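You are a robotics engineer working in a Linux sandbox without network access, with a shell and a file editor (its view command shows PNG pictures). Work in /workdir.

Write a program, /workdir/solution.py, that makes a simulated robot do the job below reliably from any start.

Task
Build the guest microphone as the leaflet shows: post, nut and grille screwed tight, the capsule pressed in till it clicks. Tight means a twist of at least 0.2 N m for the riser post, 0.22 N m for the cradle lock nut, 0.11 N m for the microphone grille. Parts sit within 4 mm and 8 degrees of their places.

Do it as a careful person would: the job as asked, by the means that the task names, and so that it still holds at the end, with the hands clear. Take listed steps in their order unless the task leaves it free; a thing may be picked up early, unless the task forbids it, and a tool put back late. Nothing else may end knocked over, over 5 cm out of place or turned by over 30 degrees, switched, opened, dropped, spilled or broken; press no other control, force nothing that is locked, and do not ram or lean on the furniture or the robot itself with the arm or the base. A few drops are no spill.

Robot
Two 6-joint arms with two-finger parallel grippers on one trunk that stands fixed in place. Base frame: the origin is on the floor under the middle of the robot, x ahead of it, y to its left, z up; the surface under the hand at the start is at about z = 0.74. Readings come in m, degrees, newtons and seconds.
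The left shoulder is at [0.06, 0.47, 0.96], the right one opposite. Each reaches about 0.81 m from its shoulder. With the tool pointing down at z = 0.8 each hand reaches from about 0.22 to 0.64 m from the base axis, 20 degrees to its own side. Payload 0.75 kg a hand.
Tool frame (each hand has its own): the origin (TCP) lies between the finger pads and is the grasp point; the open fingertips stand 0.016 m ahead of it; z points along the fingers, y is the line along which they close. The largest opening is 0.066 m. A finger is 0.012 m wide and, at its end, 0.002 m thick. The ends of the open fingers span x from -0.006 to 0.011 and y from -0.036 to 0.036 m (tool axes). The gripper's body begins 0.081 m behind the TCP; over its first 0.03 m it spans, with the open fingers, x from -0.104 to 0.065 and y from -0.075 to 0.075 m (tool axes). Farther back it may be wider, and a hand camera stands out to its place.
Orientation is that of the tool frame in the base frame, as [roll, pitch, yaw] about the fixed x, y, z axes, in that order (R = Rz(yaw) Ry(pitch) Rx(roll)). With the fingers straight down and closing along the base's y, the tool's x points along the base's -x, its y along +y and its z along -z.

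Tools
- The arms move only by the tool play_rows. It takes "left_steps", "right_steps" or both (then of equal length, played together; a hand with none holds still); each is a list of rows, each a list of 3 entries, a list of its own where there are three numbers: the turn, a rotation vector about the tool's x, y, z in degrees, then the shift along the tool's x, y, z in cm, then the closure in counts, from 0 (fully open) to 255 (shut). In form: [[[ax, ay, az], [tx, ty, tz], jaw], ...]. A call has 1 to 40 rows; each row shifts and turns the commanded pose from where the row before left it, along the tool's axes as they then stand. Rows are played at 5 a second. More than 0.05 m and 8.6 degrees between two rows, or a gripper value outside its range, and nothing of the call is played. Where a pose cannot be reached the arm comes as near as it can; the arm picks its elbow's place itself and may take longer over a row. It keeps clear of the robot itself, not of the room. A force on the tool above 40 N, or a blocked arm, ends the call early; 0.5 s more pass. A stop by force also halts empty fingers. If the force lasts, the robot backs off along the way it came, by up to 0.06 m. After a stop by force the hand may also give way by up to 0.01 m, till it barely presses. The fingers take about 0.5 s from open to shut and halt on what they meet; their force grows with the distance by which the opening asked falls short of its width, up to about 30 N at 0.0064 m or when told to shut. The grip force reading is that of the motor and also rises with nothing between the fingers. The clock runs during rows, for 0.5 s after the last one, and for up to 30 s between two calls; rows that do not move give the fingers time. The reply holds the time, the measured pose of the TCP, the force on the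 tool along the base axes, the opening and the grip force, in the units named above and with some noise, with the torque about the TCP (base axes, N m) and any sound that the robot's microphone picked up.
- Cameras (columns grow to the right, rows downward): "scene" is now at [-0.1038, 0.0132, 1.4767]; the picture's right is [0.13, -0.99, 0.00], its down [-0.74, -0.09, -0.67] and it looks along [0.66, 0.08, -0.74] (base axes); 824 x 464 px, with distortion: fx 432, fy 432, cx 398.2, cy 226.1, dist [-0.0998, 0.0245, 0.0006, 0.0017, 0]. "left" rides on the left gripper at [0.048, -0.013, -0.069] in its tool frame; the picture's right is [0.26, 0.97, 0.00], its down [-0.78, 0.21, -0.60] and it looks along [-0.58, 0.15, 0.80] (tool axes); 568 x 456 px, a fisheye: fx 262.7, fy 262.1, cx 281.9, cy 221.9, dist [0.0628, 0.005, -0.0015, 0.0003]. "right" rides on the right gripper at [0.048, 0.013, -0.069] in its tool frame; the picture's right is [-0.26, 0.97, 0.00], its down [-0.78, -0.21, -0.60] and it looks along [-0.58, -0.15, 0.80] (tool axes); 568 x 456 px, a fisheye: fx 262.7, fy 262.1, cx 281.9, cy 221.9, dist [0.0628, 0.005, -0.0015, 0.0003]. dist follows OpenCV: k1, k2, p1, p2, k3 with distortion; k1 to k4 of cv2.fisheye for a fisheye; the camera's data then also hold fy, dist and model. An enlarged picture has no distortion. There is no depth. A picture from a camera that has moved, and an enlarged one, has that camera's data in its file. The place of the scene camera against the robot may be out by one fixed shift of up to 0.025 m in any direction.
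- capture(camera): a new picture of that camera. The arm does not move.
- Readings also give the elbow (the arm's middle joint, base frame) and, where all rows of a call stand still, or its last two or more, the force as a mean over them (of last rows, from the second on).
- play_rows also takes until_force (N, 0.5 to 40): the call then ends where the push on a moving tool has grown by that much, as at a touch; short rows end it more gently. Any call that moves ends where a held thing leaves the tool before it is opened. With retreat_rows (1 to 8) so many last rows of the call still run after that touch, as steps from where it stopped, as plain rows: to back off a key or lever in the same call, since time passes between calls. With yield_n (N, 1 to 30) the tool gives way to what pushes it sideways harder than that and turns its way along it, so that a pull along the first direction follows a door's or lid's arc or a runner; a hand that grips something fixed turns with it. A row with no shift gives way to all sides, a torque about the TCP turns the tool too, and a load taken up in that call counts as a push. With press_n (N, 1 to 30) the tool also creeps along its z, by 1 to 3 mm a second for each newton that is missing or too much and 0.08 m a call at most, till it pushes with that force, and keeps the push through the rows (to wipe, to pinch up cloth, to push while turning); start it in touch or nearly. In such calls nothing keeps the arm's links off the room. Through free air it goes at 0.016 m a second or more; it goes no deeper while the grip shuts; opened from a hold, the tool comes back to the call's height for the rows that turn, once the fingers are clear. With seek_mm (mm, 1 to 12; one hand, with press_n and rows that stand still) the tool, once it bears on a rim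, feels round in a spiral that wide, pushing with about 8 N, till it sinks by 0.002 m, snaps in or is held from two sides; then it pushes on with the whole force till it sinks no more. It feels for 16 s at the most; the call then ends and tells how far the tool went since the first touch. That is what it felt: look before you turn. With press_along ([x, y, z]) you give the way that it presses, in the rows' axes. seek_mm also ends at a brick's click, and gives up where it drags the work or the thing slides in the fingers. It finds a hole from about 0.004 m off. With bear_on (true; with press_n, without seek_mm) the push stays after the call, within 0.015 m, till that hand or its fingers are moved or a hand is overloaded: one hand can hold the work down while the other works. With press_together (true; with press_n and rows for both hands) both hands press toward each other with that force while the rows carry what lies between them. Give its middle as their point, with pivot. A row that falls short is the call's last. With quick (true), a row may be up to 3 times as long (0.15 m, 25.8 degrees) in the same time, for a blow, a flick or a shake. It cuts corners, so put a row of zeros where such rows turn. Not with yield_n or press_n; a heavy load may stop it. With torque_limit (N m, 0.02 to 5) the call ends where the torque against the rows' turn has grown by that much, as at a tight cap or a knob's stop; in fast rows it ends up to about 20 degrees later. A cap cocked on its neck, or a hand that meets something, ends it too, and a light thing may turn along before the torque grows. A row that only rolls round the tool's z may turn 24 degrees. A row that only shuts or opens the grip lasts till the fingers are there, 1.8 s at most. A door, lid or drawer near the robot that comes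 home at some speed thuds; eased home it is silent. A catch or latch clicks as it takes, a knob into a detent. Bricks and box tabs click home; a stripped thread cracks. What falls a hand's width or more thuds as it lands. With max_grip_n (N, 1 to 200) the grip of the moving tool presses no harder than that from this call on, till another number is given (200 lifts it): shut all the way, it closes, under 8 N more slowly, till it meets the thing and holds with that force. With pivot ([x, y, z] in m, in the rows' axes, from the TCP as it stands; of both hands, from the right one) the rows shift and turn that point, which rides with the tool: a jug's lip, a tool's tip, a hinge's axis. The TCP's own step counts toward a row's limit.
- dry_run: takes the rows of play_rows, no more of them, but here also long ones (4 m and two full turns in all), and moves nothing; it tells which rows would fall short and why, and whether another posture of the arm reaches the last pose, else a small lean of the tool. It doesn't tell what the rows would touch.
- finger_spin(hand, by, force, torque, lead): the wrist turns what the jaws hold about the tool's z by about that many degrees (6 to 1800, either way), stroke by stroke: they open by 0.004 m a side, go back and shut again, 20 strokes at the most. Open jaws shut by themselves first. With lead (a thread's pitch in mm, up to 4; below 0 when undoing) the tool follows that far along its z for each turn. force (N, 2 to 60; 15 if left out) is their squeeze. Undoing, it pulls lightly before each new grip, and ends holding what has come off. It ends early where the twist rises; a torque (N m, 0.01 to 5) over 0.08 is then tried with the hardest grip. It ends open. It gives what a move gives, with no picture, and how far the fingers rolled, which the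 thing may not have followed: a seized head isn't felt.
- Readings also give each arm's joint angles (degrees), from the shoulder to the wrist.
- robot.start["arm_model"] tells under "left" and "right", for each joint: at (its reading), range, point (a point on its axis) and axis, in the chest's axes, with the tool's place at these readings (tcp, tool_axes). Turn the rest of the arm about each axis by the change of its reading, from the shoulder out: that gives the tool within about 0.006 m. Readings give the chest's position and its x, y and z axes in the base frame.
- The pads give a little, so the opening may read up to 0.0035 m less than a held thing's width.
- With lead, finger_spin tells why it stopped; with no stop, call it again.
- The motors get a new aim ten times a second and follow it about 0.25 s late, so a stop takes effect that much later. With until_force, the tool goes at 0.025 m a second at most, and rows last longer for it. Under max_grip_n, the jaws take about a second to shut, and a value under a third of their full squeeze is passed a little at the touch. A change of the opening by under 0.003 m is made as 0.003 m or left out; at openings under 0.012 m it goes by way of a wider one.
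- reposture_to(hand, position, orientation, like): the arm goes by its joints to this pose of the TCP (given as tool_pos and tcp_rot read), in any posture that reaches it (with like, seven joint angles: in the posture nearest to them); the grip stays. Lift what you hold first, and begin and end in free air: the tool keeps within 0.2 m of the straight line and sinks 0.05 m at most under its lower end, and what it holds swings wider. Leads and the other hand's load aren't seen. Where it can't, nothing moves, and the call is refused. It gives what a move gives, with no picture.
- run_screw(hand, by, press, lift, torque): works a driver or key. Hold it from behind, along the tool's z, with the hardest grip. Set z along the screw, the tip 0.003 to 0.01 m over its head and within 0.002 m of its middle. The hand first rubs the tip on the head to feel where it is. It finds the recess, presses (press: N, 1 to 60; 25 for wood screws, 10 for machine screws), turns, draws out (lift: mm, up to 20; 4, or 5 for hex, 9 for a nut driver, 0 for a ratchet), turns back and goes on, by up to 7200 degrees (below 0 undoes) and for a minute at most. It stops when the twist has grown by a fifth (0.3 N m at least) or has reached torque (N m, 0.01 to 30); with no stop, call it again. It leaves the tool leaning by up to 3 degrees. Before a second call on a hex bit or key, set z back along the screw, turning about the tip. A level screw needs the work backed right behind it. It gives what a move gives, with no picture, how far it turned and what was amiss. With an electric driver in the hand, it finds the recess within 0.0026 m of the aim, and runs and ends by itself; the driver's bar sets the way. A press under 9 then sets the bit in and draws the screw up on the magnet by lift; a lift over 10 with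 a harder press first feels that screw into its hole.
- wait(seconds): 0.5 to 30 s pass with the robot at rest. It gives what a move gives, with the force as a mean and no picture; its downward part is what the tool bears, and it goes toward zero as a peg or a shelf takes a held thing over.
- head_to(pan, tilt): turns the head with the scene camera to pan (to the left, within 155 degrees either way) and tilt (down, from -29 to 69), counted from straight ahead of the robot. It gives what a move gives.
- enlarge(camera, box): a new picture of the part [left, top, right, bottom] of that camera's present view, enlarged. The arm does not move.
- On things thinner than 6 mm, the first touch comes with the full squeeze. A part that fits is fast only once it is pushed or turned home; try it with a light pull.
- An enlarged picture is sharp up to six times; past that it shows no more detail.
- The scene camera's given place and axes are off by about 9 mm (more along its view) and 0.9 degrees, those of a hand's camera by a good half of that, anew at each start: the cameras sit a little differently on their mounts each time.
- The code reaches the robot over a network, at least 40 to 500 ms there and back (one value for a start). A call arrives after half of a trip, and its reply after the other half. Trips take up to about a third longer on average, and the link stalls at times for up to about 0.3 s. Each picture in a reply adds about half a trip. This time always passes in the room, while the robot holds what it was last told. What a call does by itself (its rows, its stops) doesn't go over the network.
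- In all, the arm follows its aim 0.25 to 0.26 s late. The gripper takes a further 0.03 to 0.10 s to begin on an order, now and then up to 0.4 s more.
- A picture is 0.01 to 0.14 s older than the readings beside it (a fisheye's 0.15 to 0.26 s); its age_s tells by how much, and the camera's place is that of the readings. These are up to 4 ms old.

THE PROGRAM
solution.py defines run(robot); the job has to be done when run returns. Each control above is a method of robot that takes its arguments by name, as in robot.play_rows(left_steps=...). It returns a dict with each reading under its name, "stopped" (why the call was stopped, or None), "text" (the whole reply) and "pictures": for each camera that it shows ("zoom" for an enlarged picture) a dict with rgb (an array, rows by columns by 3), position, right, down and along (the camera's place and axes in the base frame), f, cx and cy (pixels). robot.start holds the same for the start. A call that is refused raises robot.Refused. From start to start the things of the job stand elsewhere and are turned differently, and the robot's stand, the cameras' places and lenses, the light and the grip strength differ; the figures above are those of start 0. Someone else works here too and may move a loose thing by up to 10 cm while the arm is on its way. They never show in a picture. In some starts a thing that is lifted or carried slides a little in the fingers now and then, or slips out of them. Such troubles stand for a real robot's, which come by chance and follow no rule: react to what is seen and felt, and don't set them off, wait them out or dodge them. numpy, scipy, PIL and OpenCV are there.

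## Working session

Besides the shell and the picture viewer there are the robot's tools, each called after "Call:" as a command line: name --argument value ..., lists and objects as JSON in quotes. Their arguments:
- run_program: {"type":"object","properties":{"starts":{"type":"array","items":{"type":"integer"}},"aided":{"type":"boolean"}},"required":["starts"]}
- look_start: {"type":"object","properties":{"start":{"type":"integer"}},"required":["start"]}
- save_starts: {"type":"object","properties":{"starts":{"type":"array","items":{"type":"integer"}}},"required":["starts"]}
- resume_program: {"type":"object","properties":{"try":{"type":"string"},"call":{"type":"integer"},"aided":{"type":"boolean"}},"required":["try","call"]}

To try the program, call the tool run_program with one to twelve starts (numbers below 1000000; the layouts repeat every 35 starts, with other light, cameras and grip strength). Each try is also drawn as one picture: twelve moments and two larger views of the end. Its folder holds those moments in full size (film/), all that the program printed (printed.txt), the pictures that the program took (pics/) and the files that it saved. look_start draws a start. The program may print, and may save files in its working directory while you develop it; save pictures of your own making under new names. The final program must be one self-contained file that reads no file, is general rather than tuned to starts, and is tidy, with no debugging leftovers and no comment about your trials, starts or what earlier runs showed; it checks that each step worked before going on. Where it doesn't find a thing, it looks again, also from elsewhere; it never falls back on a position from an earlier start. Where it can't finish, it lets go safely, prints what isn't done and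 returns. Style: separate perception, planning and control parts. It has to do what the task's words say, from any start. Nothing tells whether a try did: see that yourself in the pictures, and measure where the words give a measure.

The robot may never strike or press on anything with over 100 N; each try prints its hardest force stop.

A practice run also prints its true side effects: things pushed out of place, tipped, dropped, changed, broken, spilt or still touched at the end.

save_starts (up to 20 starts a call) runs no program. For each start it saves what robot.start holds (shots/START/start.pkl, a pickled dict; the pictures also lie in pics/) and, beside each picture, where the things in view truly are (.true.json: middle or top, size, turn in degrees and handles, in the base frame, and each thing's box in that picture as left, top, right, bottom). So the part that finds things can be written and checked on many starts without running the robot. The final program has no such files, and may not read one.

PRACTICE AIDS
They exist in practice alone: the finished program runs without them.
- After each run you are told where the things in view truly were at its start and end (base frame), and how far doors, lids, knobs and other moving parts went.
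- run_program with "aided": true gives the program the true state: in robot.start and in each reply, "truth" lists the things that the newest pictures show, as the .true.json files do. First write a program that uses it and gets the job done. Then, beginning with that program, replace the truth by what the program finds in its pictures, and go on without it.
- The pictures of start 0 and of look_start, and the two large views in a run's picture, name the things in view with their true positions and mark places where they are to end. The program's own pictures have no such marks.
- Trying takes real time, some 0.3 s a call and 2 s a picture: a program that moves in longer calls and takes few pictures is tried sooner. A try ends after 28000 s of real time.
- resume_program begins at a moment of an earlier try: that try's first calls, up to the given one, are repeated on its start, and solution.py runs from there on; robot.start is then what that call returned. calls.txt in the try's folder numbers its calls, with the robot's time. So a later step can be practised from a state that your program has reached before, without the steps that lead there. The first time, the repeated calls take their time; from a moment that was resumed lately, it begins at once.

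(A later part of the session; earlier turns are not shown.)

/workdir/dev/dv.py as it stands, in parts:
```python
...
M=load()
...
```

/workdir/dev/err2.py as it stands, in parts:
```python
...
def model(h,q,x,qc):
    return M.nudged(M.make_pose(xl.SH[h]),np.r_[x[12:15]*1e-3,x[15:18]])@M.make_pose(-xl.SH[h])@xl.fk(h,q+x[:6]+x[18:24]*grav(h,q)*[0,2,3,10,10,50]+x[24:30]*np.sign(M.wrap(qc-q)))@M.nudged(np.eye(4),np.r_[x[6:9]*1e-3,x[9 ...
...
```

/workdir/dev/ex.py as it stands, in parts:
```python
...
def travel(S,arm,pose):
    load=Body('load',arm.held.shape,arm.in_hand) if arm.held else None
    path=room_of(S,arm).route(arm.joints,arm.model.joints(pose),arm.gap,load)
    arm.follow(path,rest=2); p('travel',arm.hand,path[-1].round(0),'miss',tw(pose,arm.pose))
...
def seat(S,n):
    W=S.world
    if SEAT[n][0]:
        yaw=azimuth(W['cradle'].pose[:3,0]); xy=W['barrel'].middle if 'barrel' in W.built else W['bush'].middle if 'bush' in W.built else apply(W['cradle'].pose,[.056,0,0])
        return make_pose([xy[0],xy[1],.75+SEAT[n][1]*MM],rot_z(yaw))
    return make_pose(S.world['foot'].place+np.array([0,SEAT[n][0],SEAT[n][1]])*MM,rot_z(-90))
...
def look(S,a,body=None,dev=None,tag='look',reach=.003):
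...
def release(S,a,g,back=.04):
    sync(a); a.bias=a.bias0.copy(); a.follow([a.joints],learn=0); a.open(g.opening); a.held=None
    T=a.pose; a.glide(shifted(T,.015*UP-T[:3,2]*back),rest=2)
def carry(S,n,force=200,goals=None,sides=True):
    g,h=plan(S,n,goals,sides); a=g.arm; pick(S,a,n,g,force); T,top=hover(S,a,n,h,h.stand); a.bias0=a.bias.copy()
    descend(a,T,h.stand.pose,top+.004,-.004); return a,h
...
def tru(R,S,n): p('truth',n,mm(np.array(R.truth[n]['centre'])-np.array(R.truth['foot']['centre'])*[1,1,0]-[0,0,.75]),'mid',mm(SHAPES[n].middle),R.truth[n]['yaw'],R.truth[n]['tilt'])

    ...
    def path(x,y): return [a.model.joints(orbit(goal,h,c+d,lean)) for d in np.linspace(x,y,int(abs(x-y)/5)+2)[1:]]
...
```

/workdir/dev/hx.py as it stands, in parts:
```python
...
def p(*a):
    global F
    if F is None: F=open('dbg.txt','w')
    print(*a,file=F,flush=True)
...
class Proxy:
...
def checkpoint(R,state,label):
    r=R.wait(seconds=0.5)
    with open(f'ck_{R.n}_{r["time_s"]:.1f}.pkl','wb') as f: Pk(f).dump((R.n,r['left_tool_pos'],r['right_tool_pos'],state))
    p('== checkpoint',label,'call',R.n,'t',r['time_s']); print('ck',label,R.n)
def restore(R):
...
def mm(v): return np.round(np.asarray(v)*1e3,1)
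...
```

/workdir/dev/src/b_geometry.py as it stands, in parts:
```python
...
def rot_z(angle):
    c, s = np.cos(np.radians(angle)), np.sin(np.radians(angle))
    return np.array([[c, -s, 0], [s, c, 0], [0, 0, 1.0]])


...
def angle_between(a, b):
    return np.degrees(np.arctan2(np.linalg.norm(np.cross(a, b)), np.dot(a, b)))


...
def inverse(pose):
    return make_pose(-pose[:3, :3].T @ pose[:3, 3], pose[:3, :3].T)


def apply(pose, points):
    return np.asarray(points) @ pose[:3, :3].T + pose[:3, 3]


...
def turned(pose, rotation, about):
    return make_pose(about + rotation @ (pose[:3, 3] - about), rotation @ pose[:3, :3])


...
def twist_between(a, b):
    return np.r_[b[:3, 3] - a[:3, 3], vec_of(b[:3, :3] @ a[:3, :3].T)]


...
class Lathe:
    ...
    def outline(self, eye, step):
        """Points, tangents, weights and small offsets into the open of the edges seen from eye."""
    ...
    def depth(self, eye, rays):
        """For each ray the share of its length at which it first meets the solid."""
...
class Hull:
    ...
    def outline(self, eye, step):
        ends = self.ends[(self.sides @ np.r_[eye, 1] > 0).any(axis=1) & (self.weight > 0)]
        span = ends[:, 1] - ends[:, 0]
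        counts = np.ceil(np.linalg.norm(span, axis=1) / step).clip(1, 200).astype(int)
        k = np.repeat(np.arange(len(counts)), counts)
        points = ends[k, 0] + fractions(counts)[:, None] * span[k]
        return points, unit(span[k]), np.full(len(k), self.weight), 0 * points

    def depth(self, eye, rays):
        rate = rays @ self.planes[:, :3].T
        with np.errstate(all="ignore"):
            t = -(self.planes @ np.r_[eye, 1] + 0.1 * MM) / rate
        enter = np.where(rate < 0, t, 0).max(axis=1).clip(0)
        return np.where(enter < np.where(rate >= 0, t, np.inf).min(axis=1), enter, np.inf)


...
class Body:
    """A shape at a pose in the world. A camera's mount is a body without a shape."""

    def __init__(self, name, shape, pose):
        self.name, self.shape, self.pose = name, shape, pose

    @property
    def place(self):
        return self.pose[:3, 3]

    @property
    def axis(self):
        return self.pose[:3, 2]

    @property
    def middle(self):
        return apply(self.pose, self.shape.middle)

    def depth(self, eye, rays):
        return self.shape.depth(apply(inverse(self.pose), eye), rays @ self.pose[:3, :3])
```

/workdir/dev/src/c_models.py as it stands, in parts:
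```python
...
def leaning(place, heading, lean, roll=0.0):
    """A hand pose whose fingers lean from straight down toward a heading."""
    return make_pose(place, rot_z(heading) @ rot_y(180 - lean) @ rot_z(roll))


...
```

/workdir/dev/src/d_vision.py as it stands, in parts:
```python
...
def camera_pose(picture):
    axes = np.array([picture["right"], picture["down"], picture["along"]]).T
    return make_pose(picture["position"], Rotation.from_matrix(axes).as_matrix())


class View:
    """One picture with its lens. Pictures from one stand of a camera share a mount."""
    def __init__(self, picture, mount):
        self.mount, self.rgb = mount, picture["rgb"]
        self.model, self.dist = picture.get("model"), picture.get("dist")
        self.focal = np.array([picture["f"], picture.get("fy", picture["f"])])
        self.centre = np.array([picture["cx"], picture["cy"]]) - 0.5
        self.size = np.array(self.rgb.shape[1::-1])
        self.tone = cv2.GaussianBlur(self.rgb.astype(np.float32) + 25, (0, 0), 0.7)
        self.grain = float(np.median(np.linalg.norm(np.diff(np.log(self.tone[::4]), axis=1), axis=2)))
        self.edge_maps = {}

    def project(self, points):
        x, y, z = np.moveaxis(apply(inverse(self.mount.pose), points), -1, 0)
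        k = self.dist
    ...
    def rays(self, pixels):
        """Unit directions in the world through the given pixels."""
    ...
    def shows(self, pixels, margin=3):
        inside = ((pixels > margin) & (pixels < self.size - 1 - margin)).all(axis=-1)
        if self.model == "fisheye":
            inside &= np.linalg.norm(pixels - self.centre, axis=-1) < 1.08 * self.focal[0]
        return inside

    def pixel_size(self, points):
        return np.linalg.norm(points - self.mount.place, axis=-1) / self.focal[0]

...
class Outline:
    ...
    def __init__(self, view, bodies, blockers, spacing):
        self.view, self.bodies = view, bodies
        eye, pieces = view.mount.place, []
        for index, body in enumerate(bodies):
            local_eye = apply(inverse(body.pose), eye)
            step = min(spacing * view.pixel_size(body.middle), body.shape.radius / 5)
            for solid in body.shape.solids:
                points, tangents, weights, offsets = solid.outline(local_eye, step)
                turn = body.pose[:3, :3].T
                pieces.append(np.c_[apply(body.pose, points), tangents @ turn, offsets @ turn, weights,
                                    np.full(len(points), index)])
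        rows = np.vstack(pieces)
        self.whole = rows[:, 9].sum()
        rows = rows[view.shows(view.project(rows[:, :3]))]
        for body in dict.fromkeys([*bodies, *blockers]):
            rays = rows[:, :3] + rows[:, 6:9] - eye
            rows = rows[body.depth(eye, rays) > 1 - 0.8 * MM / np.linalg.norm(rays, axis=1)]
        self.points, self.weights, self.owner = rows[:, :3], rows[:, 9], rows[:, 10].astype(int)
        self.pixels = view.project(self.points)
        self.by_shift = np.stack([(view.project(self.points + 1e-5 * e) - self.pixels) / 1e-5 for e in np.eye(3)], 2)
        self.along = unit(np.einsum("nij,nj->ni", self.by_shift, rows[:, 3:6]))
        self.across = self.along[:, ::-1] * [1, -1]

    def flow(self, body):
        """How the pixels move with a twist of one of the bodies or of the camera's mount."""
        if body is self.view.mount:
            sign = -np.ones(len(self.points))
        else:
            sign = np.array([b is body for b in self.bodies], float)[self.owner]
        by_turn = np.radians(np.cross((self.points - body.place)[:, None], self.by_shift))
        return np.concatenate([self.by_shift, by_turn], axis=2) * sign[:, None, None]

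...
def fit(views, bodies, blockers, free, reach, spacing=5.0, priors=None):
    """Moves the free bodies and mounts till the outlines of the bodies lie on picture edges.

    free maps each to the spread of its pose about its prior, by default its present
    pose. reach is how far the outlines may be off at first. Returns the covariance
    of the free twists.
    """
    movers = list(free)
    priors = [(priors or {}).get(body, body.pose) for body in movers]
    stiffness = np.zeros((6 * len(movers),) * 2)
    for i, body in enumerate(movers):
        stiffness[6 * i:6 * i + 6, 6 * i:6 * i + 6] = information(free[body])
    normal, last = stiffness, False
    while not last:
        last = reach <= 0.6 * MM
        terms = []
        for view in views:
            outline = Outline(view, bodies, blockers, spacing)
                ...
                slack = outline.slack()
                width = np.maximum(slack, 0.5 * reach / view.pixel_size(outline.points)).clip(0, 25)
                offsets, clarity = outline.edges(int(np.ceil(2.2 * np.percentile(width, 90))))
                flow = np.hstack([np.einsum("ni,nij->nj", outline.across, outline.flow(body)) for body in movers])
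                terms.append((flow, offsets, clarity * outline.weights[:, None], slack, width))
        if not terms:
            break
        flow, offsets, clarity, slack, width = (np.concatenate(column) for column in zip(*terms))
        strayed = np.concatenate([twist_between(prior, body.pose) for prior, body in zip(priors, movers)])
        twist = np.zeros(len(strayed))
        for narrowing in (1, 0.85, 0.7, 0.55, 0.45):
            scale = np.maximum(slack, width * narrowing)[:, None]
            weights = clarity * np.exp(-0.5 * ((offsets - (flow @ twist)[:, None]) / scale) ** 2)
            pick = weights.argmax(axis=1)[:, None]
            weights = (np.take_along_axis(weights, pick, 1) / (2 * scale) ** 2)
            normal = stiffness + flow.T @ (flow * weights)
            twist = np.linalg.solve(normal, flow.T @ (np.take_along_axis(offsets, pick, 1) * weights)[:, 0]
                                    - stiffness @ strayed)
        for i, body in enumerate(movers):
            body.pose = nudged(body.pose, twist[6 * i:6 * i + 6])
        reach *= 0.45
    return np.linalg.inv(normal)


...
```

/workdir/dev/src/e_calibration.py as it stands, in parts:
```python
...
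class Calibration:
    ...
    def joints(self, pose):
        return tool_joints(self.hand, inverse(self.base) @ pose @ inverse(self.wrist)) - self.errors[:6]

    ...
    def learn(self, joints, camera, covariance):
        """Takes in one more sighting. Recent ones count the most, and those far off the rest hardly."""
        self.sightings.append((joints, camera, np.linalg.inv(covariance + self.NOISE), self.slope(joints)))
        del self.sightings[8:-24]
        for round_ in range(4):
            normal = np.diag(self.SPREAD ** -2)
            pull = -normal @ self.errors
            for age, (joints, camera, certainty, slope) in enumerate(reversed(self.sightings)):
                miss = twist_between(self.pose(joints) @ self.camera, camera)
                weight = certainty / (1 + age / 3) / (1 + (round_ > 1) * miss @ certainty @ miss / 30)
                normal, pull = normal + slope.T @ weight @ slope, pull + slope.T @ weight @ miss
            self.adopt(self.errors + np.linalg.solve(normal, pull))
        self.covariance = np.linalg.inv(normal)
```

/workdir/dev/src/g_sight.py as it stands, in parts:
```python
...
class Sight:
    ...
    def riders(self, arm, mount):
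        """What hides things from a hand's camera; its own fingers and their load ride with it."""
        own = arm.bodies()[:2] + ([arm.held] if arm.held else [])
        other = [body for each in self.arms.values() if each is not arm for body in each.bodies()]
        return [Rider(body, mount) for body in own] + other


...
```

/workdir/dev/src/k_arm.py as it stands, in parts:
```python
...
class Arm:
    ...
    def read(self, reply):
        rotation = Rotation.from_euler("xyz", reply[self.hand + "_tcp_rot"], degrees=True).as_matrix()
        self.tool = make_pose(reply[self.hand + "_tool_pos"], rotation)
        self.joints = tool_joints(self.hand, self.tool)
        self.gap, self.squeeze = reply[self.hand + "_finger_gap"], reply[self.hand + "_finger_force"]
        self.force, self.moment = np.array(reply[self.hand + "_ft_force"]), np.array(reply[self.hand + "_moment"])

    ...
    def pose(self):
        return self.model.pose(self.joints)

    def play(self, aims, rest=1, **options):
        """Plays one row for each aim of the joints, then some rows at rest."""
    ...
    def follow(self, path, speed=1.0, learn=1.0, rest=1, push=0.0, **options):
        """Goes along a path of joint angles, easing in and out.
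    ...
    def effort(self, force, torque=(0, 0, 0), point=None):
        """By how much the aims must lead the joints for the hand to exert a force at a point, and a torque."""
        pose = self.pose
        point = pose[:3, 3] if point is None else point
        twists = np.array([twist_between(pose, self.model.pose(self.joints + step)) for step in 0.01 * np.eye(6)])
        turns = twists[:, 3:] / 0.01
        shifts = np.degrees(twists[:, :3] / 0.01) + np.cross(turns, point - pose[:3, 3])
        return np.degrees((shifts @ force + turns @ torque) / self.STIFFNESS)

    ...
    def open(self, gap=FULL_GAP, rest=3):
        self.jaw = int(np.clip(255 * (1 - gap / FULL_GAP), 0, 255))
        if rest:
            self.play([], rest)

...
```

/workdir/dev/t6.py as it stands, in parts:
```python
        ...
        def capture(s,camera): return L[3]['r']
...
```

View /workdir/dev/v/a.png

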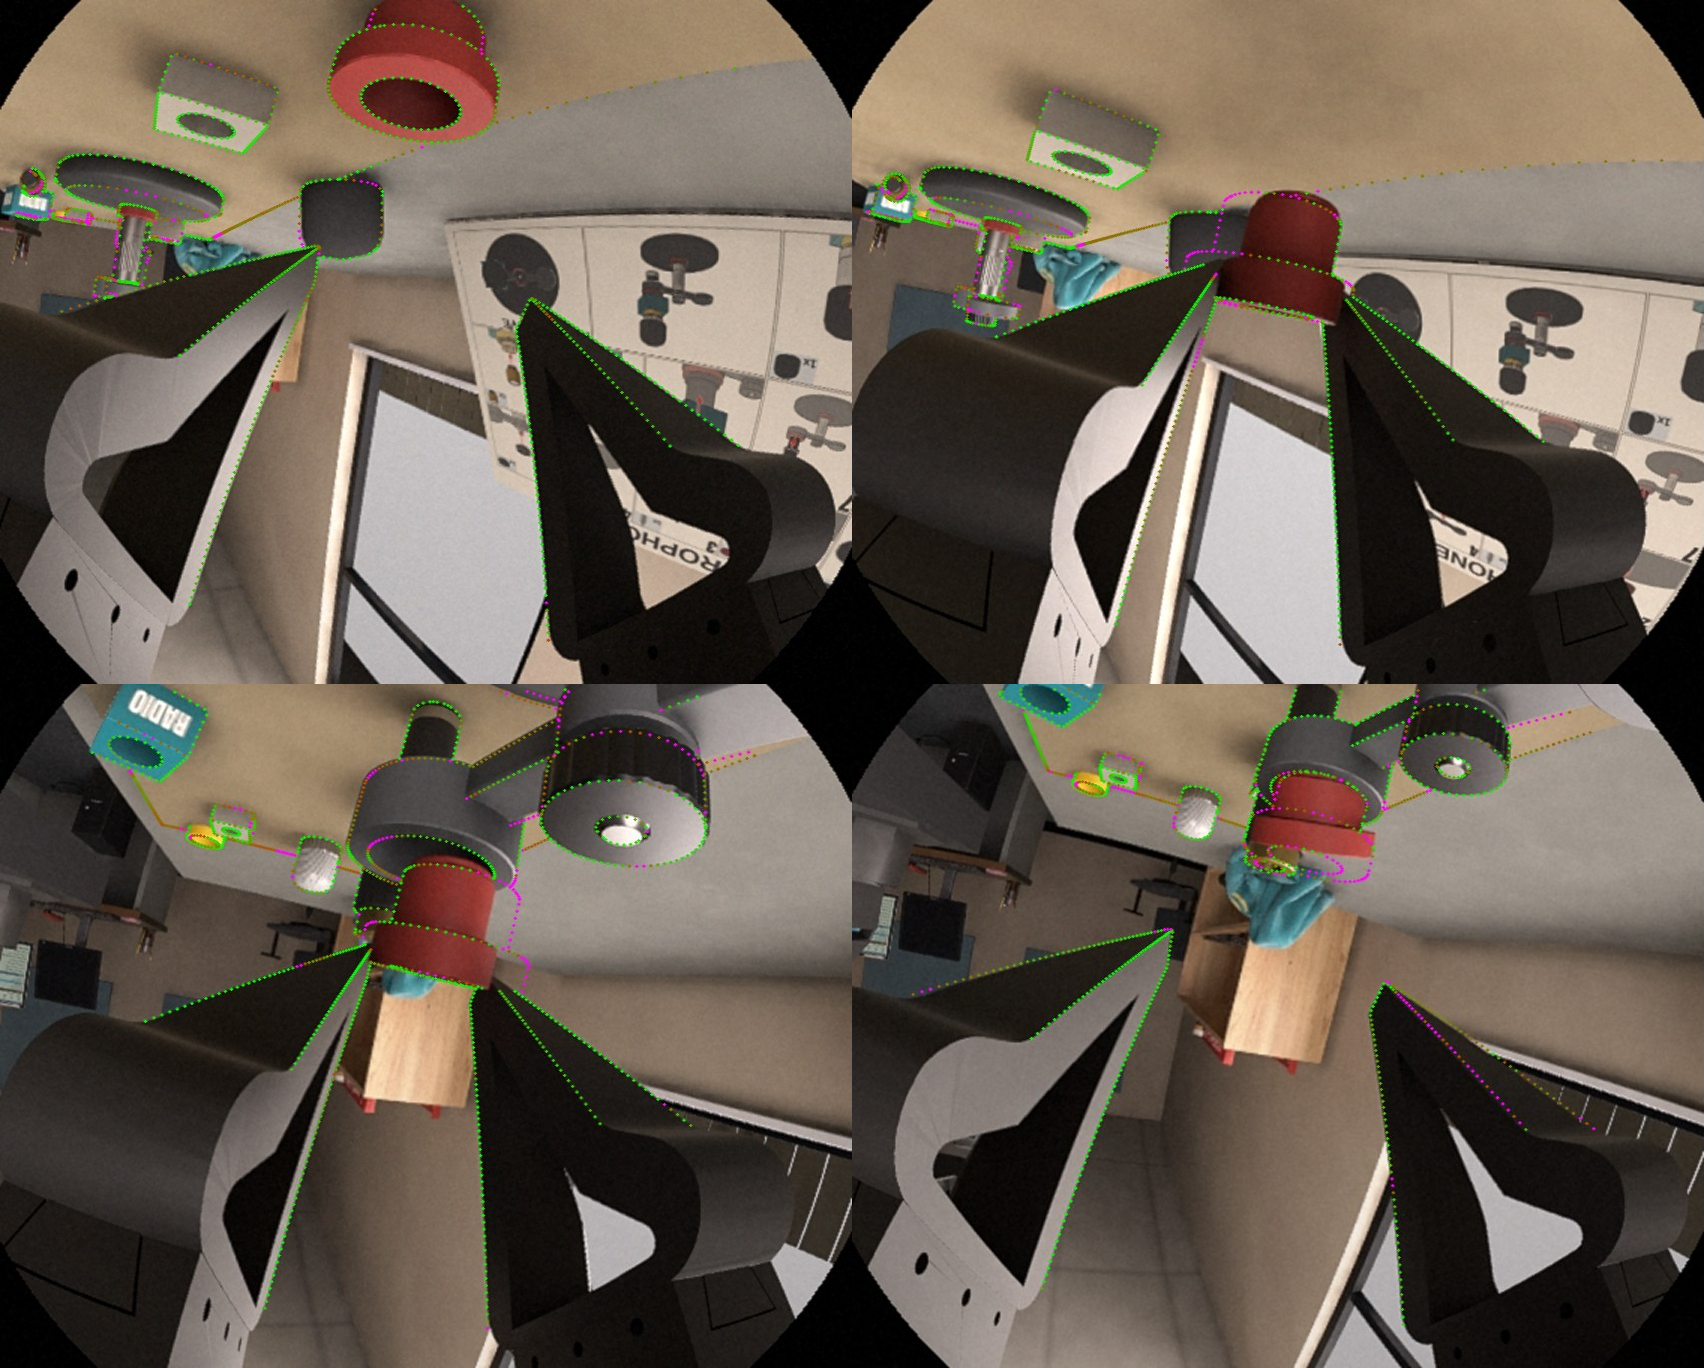

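```bash
cd /workdir; cat > solution.py <<'E'
import sys; sys.path.insert(0,'/workdir/dev')
from ex import *
import ex
def park(S,a): travel(S,a,leaning([.30,.42*SIDES[a.hand],1.07],0,0))
def shut(a,force=200):
    a.jaw=255; a.play([],5,max_grip_n=force); l=[(a.gap,a.squeeze)]
    for i in range(3):
        a.play([],3); l.append((a.gap,a.squeeze))
    p('shut',force,l)
Arm.shut=shut
def run(robot):
    R=Proxy(robot); S=restore(R); W=S.world; R.n=534
    for n in ('bush','barrel','flag','ring','capsule'):
        for i in range(3):
            goals=[(turned(seat(S,n),rot_z(0),seat(S,n)[:3,3]),0)]
            a,h=carry(S,n,dict(bush=2,ring=3,flag=15).get(n,200),goals)
            if h.stand.final and n=='capsule': break
            release(S,a,h); look(S,a,W[n],tag='after'); tru(R,S,n); p(mm(W[n].place-h.stand.pose[:3,3]))
            if h.stand.final: break
        if n=='capsule': S.h=h.pose,h.opening,a.hand
        else: W.built.append(n); park(S,a)
        checkpoint(R,S,n)
E
```

```text
(no output)
```

Call:
resume_program --try "028_start1" --call 534 --aided true

```text
start 1: the program crashed; ended at 1161 s after 75 calls; force stops 0; side effects: gm flag is still touched; picture: runs/030_start1/film.png
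truly, at the start (base frame, m): red damping washer middle [0.437, 0.155, 0.754], turned -72.0 degrees; grey shock cradle middle [0.385, 0.301, 0.759], turned -90.0 degrees; red cradle bush middle [0.575, 0.292, 0.762], turned -12.0 degrees; microphone barrel middle [0.505, -0.136, 0.809], turned -90.0 degrees; teal station flag middle [0.351, -0.199, 0.766], turned 57.0 degrees; yellow marker ring middle [0.358, -0.409, 0.755], turned -116.0 degrees; foam windscreen middle [0.644, 0.12, 0.772], turned -108.0 degrees; riser post middle [0.573, 0.202, 0.761], turned -12.0 degrees; cradle lock nut middle [0.453, 0.212, 0.756], turned -151.0 degrees; microphone capsule middle [0.396, -0.055, 0.762], turned -3.0 degrees; microphone grille middle [0.481, -0.363, 0.774], turned -2.0 degrees; beige parts board middle [0.465, -0.015, 0.76], turned -90.0 degrees; cast microphone foot middle [0.505, -0.015, 0.772], turned -90.0 degrees
truly, at the end (base frame, m): red damping washer middle [0.504, -0.015, 0.778], turned -10.0 degrees; grey shock cradle middle [0.504, -0.019, 0.848], turned -95.0 degrees; red cradle bush middle [0.499, -0.069, 0.853], turned -35.0 degrees; microphone barrel middle [0.351, 0.042, 0.769], turned 36.0 degrees; teal station flag middle [0.351, -0.199, 0.799], turned 57.0 degrees; yellow marker ring middle [0.358, -0.409, 0.755], turned -116.0 degrees; foam windscreen middle [0.644, 0.12, 0.772], turned -108.0 degrees; riser post middle [0.504, -0.014, 0.823], turned 58.0 degrees; cradle lock nut middle [0.504, -0.014, 0.856], turned 123.0 degrees; microphone capsule middle [-0.12, -0.133, 0.06], turned -112.0 degrees; microphone grille middle [0.481, -0.363, 0.774], turned -2.0 degrees; beige parts board middle [0.465, -0.015, 0.76], turned -90.0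 degrees; cast microphone foot middle [0.504, -0.014, 0.772], turned -91.0 degrees
ck bush 569
ck barrel 598
Traceback (most recent call last):
  File "solution.py", line 16, in run
    a,h=carry(S,n,dict(bush=2,ring=3,flag=15).get(n,200),goals)
        ~~~~~^^^^^^^^^^^^^^^^^^^^^^^^^^^^^^^^^^^^^^^^^^^^^^^^^^
  File "/workdir/dev/ex.py", line 70, in carry
    g,h=plan(S,n,goals,sides); a=g.arm; pick(S,a,n,g,force); T,top=hover(S,a,n,h,h.stand); a.bias0=a.bias.copy()
                                                                   ~~~~~^^^^^^^^^^^^^^^^^
  File "/workdir/dev/ex.py", line 57, in hover
    travel(S,a,shifted(hand_for(a,goal,g),(top+.02)*UP)); a.glide(shifted(hand_for(a,goal,g),(top+.009)*UP),learn=.7,rest=2)
    ~~~~~~^^^^^^^^^^^^^^^^^^^^^^^^^^^^^^^^^^^^^^^^^^^^^^
  File "/workdir/dev/ex.py", line 8, in travel
    path=room_of(S,arm).route(arm.joints,arm.model.joints(pose),arm.gap,load)
  File "/workdir/dev/src/h_paths.py", line 64, in route
    raise Trouble(f"the {self.arm.hand} arm finds no clear way")
M.Trouble: the right arm finds no clear way
```

```bash
cd /workdir/runs; d=$(ls -d 0* | tail -1); echo $d; cat $d/dbg.txt; tail -8 $d/printed.txt
```

```text
030_start1
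restored /workdir/runs/028_start1/ck_17_1049.6.pkl 0.33166247903550766
plan bush left 1.0 final True [484.  -67.6 840.5] [0. 0. 1.] cost 1.0 1.2 lean 55 cam -0.8 at [ 0.   0.  21.5] [-42.  50.  63. -63.  32.  76.]
travel left [ -3.  39. 100. -89.  44. 125.] miss [ 7.68  6.39 16.87  0.56 -3.08  0.51]
locate 0.65 [-0.21  0.24  0.32  0.04  0.04  0.19]
   bush 0.82 [-0.4  0.2  0.4] tilt 0.0
at True [ 0.27  0.84 -0.63 -0.06  0.03  0.05]
shut 2 [(0.0365, 1.5), (0.0365, 1.5), (0.0365, 1.4), (0.0365, 1.1)]
gap 0.0365 1.1 [-0.36  0.36  0.47 -0.34 -0.1   0.35]
locate 0.66 [-0.58 -0.32  0.72  0.15  0.01  0.13]
   bush 0.63 [ 0.  -1.4 -0.1] tilt 1.9
gap 0.0365 in hand [-0.37 -0.56  1.6   0.43  2.26  0.  ]
travel left [-42.  46.  65. -64.  33.  76.] miss [-12.28  -7.27  -5.73   0.22   0.9   -0.57]
locate 0.67 [ 0.8  -0.3  -0.01 -0.02  0.   -0.17]
   bush 0.66 [-0.3  1.   0.3] tilt 0.8
hover True part [ 0.5  0.  19.8] tilt 0.1 F [-2.3  2.3  1.4] 0.0365
to 2.0 part [ 1.9 -0.2  4.9] tilt 0.5 F [0.9 1.1 3.3] 0.0365
to -1.0 part [ 2.1 -0.9  3.2] tilt 0.7 F [-0.1 -1.   4.2] 0.0365
to -4.0 part [ 2.5 -1.1  2.3] tilt 0.7 F [-0.3  1.2  8.8] 0.0367
locate 0.5 [ 0.01 -0.15  0.02 -0.05 -0.06 -0.11]
   bush 0.32 [ 2.3 -1.3 -0. ] tilt 2.1
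truth bush [ -7. -55. 111.] mid [ 0.   0.  12.5] -35.0 20
[ 4.8 -2.4  2.2]
travel left [-10. -19. 107.  -2.  92. -13.] miss [-7.11 -2.91 14.16 -0.11 -1.48  0.08]
== checkpoint bush call 569 t 1100.7
plan barrel right 1.2 final True [488.3 -69.6 811.5] [0. 0. 1.] cost 0.9 0.4 lean 65 cam -0.9 at [ 0.  0. 88.] [  28.   34.   94.   91.   45. -118.]
travel right [  20.   34.  101.   94.   49. -128.] miss [-4.25  7.04 -5.   -0.2   0.44  1.17]
locate 0.63 [ 0.07  0.93  0.1   0.14  0.11 -0.11]
   barrel 0.79 [0.1 0.1 0. ] tilt 0.0
at True [-0.1  -0.02 -0.58 -0.04  0.25  0.02]
shut 200 [(0.0307, 33.3), (0.0307, 32.7), (0.0307, 33.0), (0.0307, 32.7)]
gap 0.0307 32.7 [-0.29 -0.31  0.41 -0.07  0.13 -0.06]
locate 0.6 [ 1.46 -0.23  0.39 -0.09  0.26  0.03]
   barrel 0.79 [-0.1 -0.7  0.9] tilt 0.9
gap 0.0307 in hand [-0.33 -0.41 -0.39 -0.12  0.74  0.13]
travel right [  27.   26.   91.   83.   46. -106.] miss [-1.24 -0.87  0.3  -0.33 -0.26  0.11]
locate 0.59 [ 0.29  0.09 -0.12  0.04 -0.15  0.1 ]
   barrel 0.78 [-0.2 -0.6  0. ] tilt 0.4
hover True part [-0.1 -0.5 57.2] tilt 0.1 F [-2.5 -1.  -0.6] 0.0307
to 49.0 part [ 3.1  1.4 54.8] tilt 0.9 F [-0.2 -0.7  4. ] 0.0307
to 46.0 part [ 3.4  1.7 54.6] tilt 1.1 F [-0.6 -0.8  9.1] 0.0307
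   # 595 play_rows ['heard: thud']
locate 0.39 [-0.12  0.26  0.15 -0.06 -0.09  0.06]
   barrel 0.24 [ 9.9 -1.5 -0.3] tilt 10.8
truth barrel [-153.   56.   19.] mid [ 0.  0. 59.] 36.0 93
[13.4  0.2 54.3]
travel right [ 10. -20. 108.   0.  90.  12.] miss [-3.88 -1.76  3.98  0.54 -1.31 -0.41]
== checkpoint barrel call 598 t 1143.7
plan flag right 0.2 final True [490.1 -71.7 873.5] [0. 0. 1.] cost 1.1 0.5 lean 55 cam -0.8 at [ 0.  0. 18.] [ 58.  39.  78. -64.  56. 104.]
travel right [  23.   44.   90.   43.   85. -143.] miss [-1.19  0.17 -5.69 -1.02  0.58  0.59]
locate 0.63 [-1.2  -0.28  0.65 -0.2  -0.27 -0.17]
   flag 0.88 [0.1 0.  0. ] tilt 0.0
at True [-0.35  0.13 -0.39 -0.09 -0.06  0.01]
shut 15 [(0.0492, 12.7), (0.0492, 12.4), (0.0492, 13.0), (0.0492, 12.8)]
gap 0.0492 12.8 [-0.03 -0.54 -0.68  0.26 -0.17  0.22]
locate 0.45 [ 0.61  0.35  0.99 -0.17 -0.1   0.03]
   flag 0.91 [ 0.  -0.2  0.5] tilt 0.6
gap 0.0492 in hand [-1.02 -0.24 -0.55  0.26 -0.59  0.78]
  File "/workdir/dev/ex.py", line 57, in hover
    travel(S,a,shifted(hand_for(a,goal,g),(top+.02)*UP)); a.glide(shifted(hand_for(a,goal,g),(top+.009)*UP),learn=.7,rest=2)
    ~~~~~~^^^^^^^^^^^^^^^^^^^^^^^^^^^^^^^^^^^^^^^^^^^^^^
  File "/workdir/dev/ex.py", line 8, in travel
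    path=room_of(S,arm).route(arm.joints,arm.model.joints(pose),arm.gap,load)
  File "/workdir/dev/src/h_paths.py", line 64, in route
    raise Trouble(f"the {self.arm.hand} arm finds no clear way")
M.Trouble: the right arm finds no clear way
```

```bash
cd /workdir/runs/030_start1; ls . film pics; python3 -c "
import cv2,numpy as np,glob
fs=sorted(glob.glob('o00[2-4]*.jpg'))+glob.glob('o007*')
ims=[cv2.imread(f)[:500, 100:752] for f in fs]
cv2.imwrite('/workdir/dev/v/a.png',np.vstack([np.hstack(ims[:2]),np.hstack(ims[2:])]))
"; sed -n 20,45p calls.txt
```

```text
.:
calls.txt
ck_569_1100.7.pkl
ck_598_1143.7.pkl
dbg.txt
film
film.png
o001_prebush.jpg
o002_heldbush.jpg
o003_hoverbush.jpg
o004_after.jpg
o005_prebarrel.jpg
o006_heldbarrel.jpg
o007_hoverbarrel.jpg
o008_after.jpg
o009_preflag.jpg
o010_heldflag.jpg
pics
printed.txt
solution.py

film:
00_1048s.png
01_1048s.png
02_1048s.png
03_1107s.png
04_1107s.png
05_1107s.png
06_1107s.png
07_1107s.png
08_1107s.png
09_1161s.png
10_1161s.png
11_1161s.png

pics:
608_left.json
608_left.png
620_left.json
620_left.png
623_left.json
623_left.png
639_left.json
639_left.png
644_right.json
644_right.png
656_right.json
656_right.png
659_right.json
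659_right.png
669_right.json
669_right.png
673_right.json
673_right.png
682_right.json
682_right.png
20 13.1 s capture
21 13.3 s enlarge
22 13.6 s capture
23 17.0 s play_rows
24 17.1 s capture
25 21.1 s play_rows
26 21.2 s capture
27 24.0 s play_rows
28 24.0 s capture
29 28.3 s play_rows
30 28.4 s capture
31 31.1 s play_rows
32 31.2 s capture
33 34.5 s play_rows
34 36.1 s play_rows
35 37.3 s play_rows
36 38.5 s play_rows
37 39.7 s play_rows
38 40.9 s play_rows
39 42.1 s play_rows
40 43.3 s play_rows
41 44.5 s play_rows
42 45.6 s play_rows
43 46.8 s play_rows
44 48.0 s play_rows
45 49.2 s play_rows
```

View /workdir/dev/v/a.png

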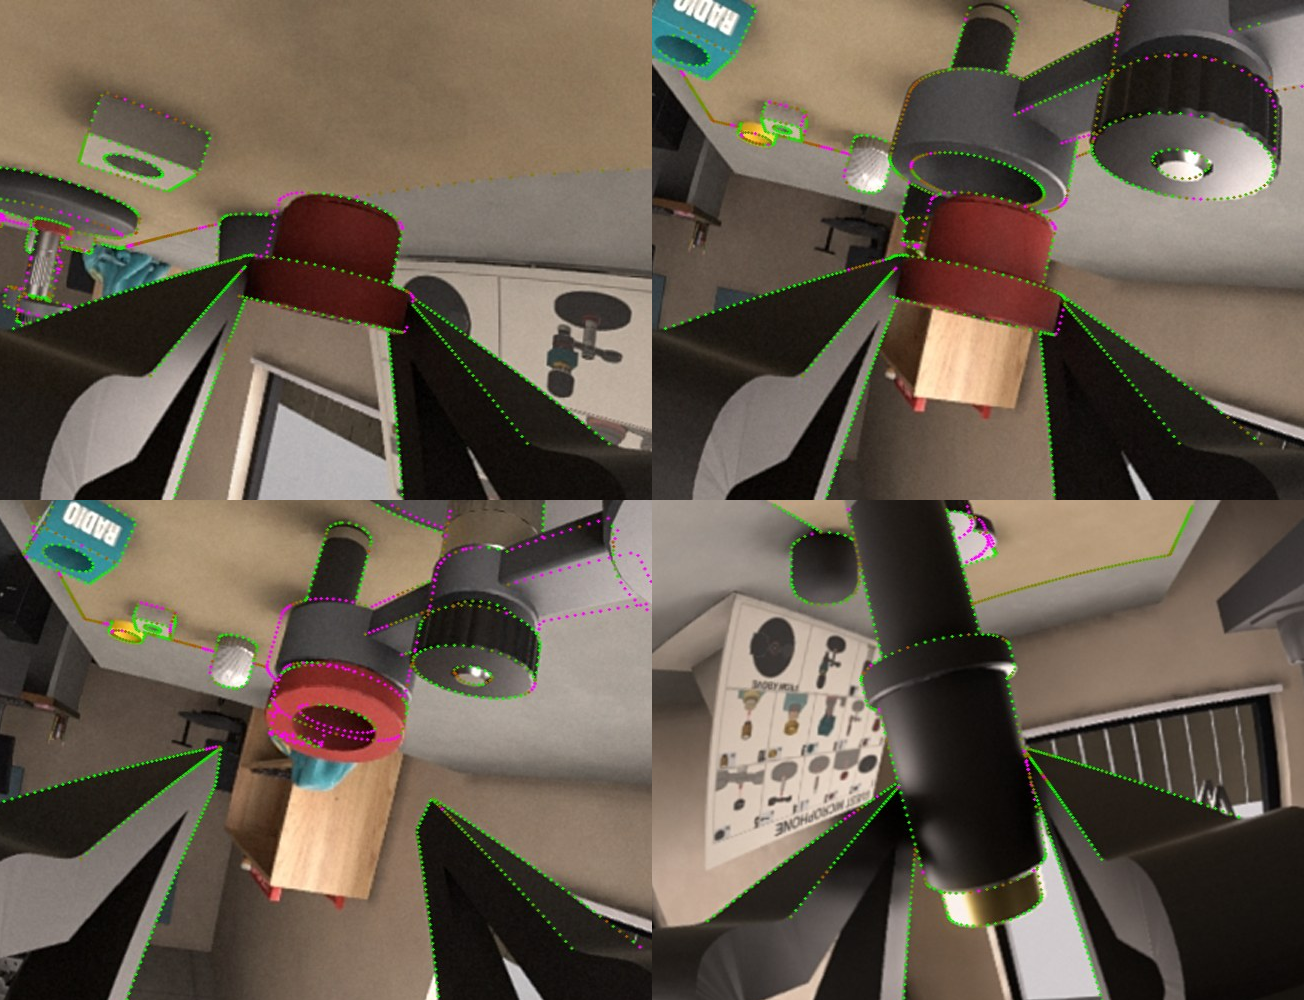

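```bash
cd /workdir/dev; cp -r src src_old
python3 - <<'E'
import re
def sub(f,a,b):
    s=open(f).read(); assert s.count(a)==1,(f,a,s.count(a)); open(f,'w').write(s.replace(a,b))
f='src/b_geometry.py'
sub(f,'''    """A shape at a pose in the world. A camera's mount is a body without a shape."""

    def __init__(self, name, shape, pose):
        self.name, self.shape, self.pose = name, shape, pose
''','''    """A shape at a pose in the world, which may ride on a carrier. A camera's mount has no shape."""

    def __init__(self, name, shape, pose, carrier=None):
        self.name, self.shape, self.carrier = name, shape, carrier
        self.pose = pose

    @property
    def pose(self):
        return self.placed(self.offset)

    @pose.setter
    def pose(self, pose):
        self.offset = inverse(self.carrier.pose) @ pose if self.carrier else pose

    def placed(self, offset):
        return self.carrier.pose @ offset if self.carrier else offset

    def ride(self, carrier):
        pose, self.carrier = self.pose, carrier
        self.pose = pose

    def chain(self):
        """The body and all that carry it."""
        return [self, *self.carrier.chain()] if self.carrier else [self]
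''')
sub(f,'''        return self.shape.depth(apply(inverse(self.pose), eye), rays @ self.pose[:3, :3])
''','''        pose = self.pose
        return self.shape.depth((eye - pose[:3, 3]) @ pose[:3, :3], rays @ pose[:3, :3])
''')
f='src/d_vision.py'
sub(f,'''        eye, pieces = view.mount.place, []
        for index, body in enumerate(bodies):
            local_eye = apply(inverse(body.pose), eye)
            step = min(spacing * view.pixel_size(body.middle), body.shape.radius / 5)
            for solid in body.shape.solids:
                points, tangents, weights, offsets = solid.outline(local_eye, step)
                turn = body.pose[:3, :3].T
                pieces.append(np.c_[apply(body.pose, points), tangents @ turn, offsets @ turn, weights,
                                    np.full(len(points), index)])
        rows = np.vstack(pieces)
        self.whole = rows[:, 9].sum()
        rows = rows[view.shows(view.project(rows[:, :3]))]
        for body in dict.fromkeys([*bodies, *blockers]):
''','''        eye, pieces = view.mount.place, [np.zeros((0, 11))]
        for index, body in enumerate(bodies):
            if view.may_show(body):
                pose = body.pose
                turn = pose[:3, :3].T
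                step = min(spacing * view.pixel_size(body.middle), body.shape.radius / 5)
                for solid in body.shape.solids:
                    points, tangents, weights, offsets = solid.outline(apply(inverse(pose), eye), step)
                    pieces.append(np.c_[apply(pose, points), tangents @ turn, offsets @ turn, weights,
                                        np.full(len(points), index)])
        rows = np.vstack(pieces)
        rows = rows[view.shows(view.project(rows[:, :3]))]
        for body in filter(view.may_show, dict.fromkeys([*bodies, *blockers])):
''')
sub(f,'''        """How the pixels move with a twist of one of the bodies or of the camera's mount."""
        if body is self.view.mount:
            sign = -np.ones(len(self.points))
        else:
            sign = np.array([b is body for b in self.bodies], float)[self.owner]
''','''        """How the pixels move with a twist of a body or a camera's mount, and of all that ride on it."""
        sign = np.array([body in each.chain() for each in self.bodies], float)[self.owner] - (body is self.view.mount)
''')
sub(f,'''    def pixel_size(self, points):''','''    def may_show(self, body):
        offset = body.middle - self.mount.place
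        span = np.degrees(np.arcsin(min(body.shape.radius / np.linalg.norm(offset), 1)))
        return span == 90 or angle_between(offset, self.mount.pose[:3, :3] @ self.middle) < self.field + span

    def pixel_size(self, points):''')
sub(f,'''        self.edge_maps = {}
''','''        self.edge_maps = {}
        self.middle, corner = self.rays([self.size / 2, self.size * 0]) @ mount.pose[:3, :3]
        self.field = 1.1 * angle_between(self.middle, corner)
''')
sub(f,'''    free maps each to the spread of its pose about its prior, by default its present
    pose. reach is how far the outlines may be off at first. Returns the covariance
    of the free twists.
    """
    movers = list(free)
    priors = [(priors or {}).get(body, body.pose) for body in movers]
''','''    free maps each to the spread of its offset about its prior, by default its present
    offset. reach is how far the outlines may be off at first. Returns the covariance
    of each one's twist.
    """
    movers = sorted(free, key=lambda body: -len(body.chain()))
    priors = [(priors or {}).get(body, body.offset) for body in movers]
''')
sub(f,"twist_between(prior, body.pose) for prior","twist_between(body.placed(prior), body.pose) for prior")
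sub(f,'''    return np.linalg.inv(normal)
''','''    covariance = np.linalg.inv(normal)
    return {body: covariance[6 * i:6 * i + 6, 6 * i:6 * i + 6] for i, body in enumerate(movers)}
''')
E
sed -n 1,12p src/e_calibration.py; python3 - <<'E'
import json
print(open('/workdir/runs/030_start1/pics/639_left.json').read()[:900])
E
grep -l zoom /workdir/runs/009_start1/pics/* | head -3; ls /workdir/runs/009_start1/pics | head -20
```

```text
def search(views, bodies, blockers, body, deviation, tries=5):
    """Finds one of the bodies, or the mount, anywhere within a wide spread. Returns the quality of the fit."""
    root = np.linalg.cholesky(np.linalg.inv(information(deviation)))
    draws = np.random.default_rng(0).normal(size=(6000, 6)) @ root.T
    prior, view, found = body.pose, views[0], []
    outline = Outline(view, bodies, blockers, 10)
    if len(outline.points) < 5:
        return 0.0
    flow = outline.flow(body).reshape(-1, 6)
    metric = 2 * flow.T @ flow / len(flow)
{"position": [0.459, 0.0499, 0.9033], "right": [0.8829, 0.3703, -0.2886], "down": [0.232, 0.1902, 0.9539], "along": [0.4082, -0.9093, 0.0821], "f": 262.7, "cx": 281.9, "cy": 221.9, "fy": 262.1, "dist": [0.0628, 0.005, -0.0015, 0.0003], "model": "fisheye", "age_s": 0.202}
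000_left.json
000_left.png
000_right.json
000_right.png
000_scene.json
000_scene.png
006_scene.json
006_scene.png
007_zoom.json
007_zoom.png
008_zoom.json
008_zoom.png
009_zoom.json
009_zoom.png
010_zoom.json
010_zoom.png
011_zoom.json
011_zoom.png
012_zoom.json
012_zoom.png
```

```bash
cd /workdir; cat > solution.py <<'E'
import sys; sys.path.insert(0,'/workdir/dev')
from hx import *
globals().update({k:v for k,v in M.__dict__.items() if not k.startswith('__')})
def run(robot):
    R=Proxy(robot); arms={h:Arm(R,h) for h in SIDES}
    for h,a in arms.items(): a.follow([a.model.joints(leaning([.30,.42*SIDES[h],1.07],0,0))])
    R.head_to(pan=0,tilt=50); R.wait(seconds=.5)
    out=dict(start=robot.start,last=R.last); pic=R.capture(camera='scene')['pictures']['scene']; out['scene']=pic
    whole=View(pic,Body('c',None,camera_pose(pic)))
    def enl(point,radius):
        half=np.clip(radius/whole.pixel_size(point),whole.size.min()/12,whole.size.min()/2.2)*whole.size/whole.size.min()
        middle=np.clip(whole.project(point),half,whole.size-half)
        return R.enlarge(camera='scene',box=np.r_[middle-half,middle+half].round().astype(int).tolist())['pictures']['zoom']
    B=np.array(R.truth['board']['centre'])*[1,1,0]+[0,0,.75]
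    out['tiles']=[enl(B+[0,y,.01],.19) for y in (.22,-.22)]
    out['zoom']={n:enl(np.array(t['centre']),.07) for n,t in list(R.truth.items()) if n not in('board',)}
    out['truth']=R.truth; pickle.dump(out,open('data.pkl','wb'))
E
```

```text
(no output)
```

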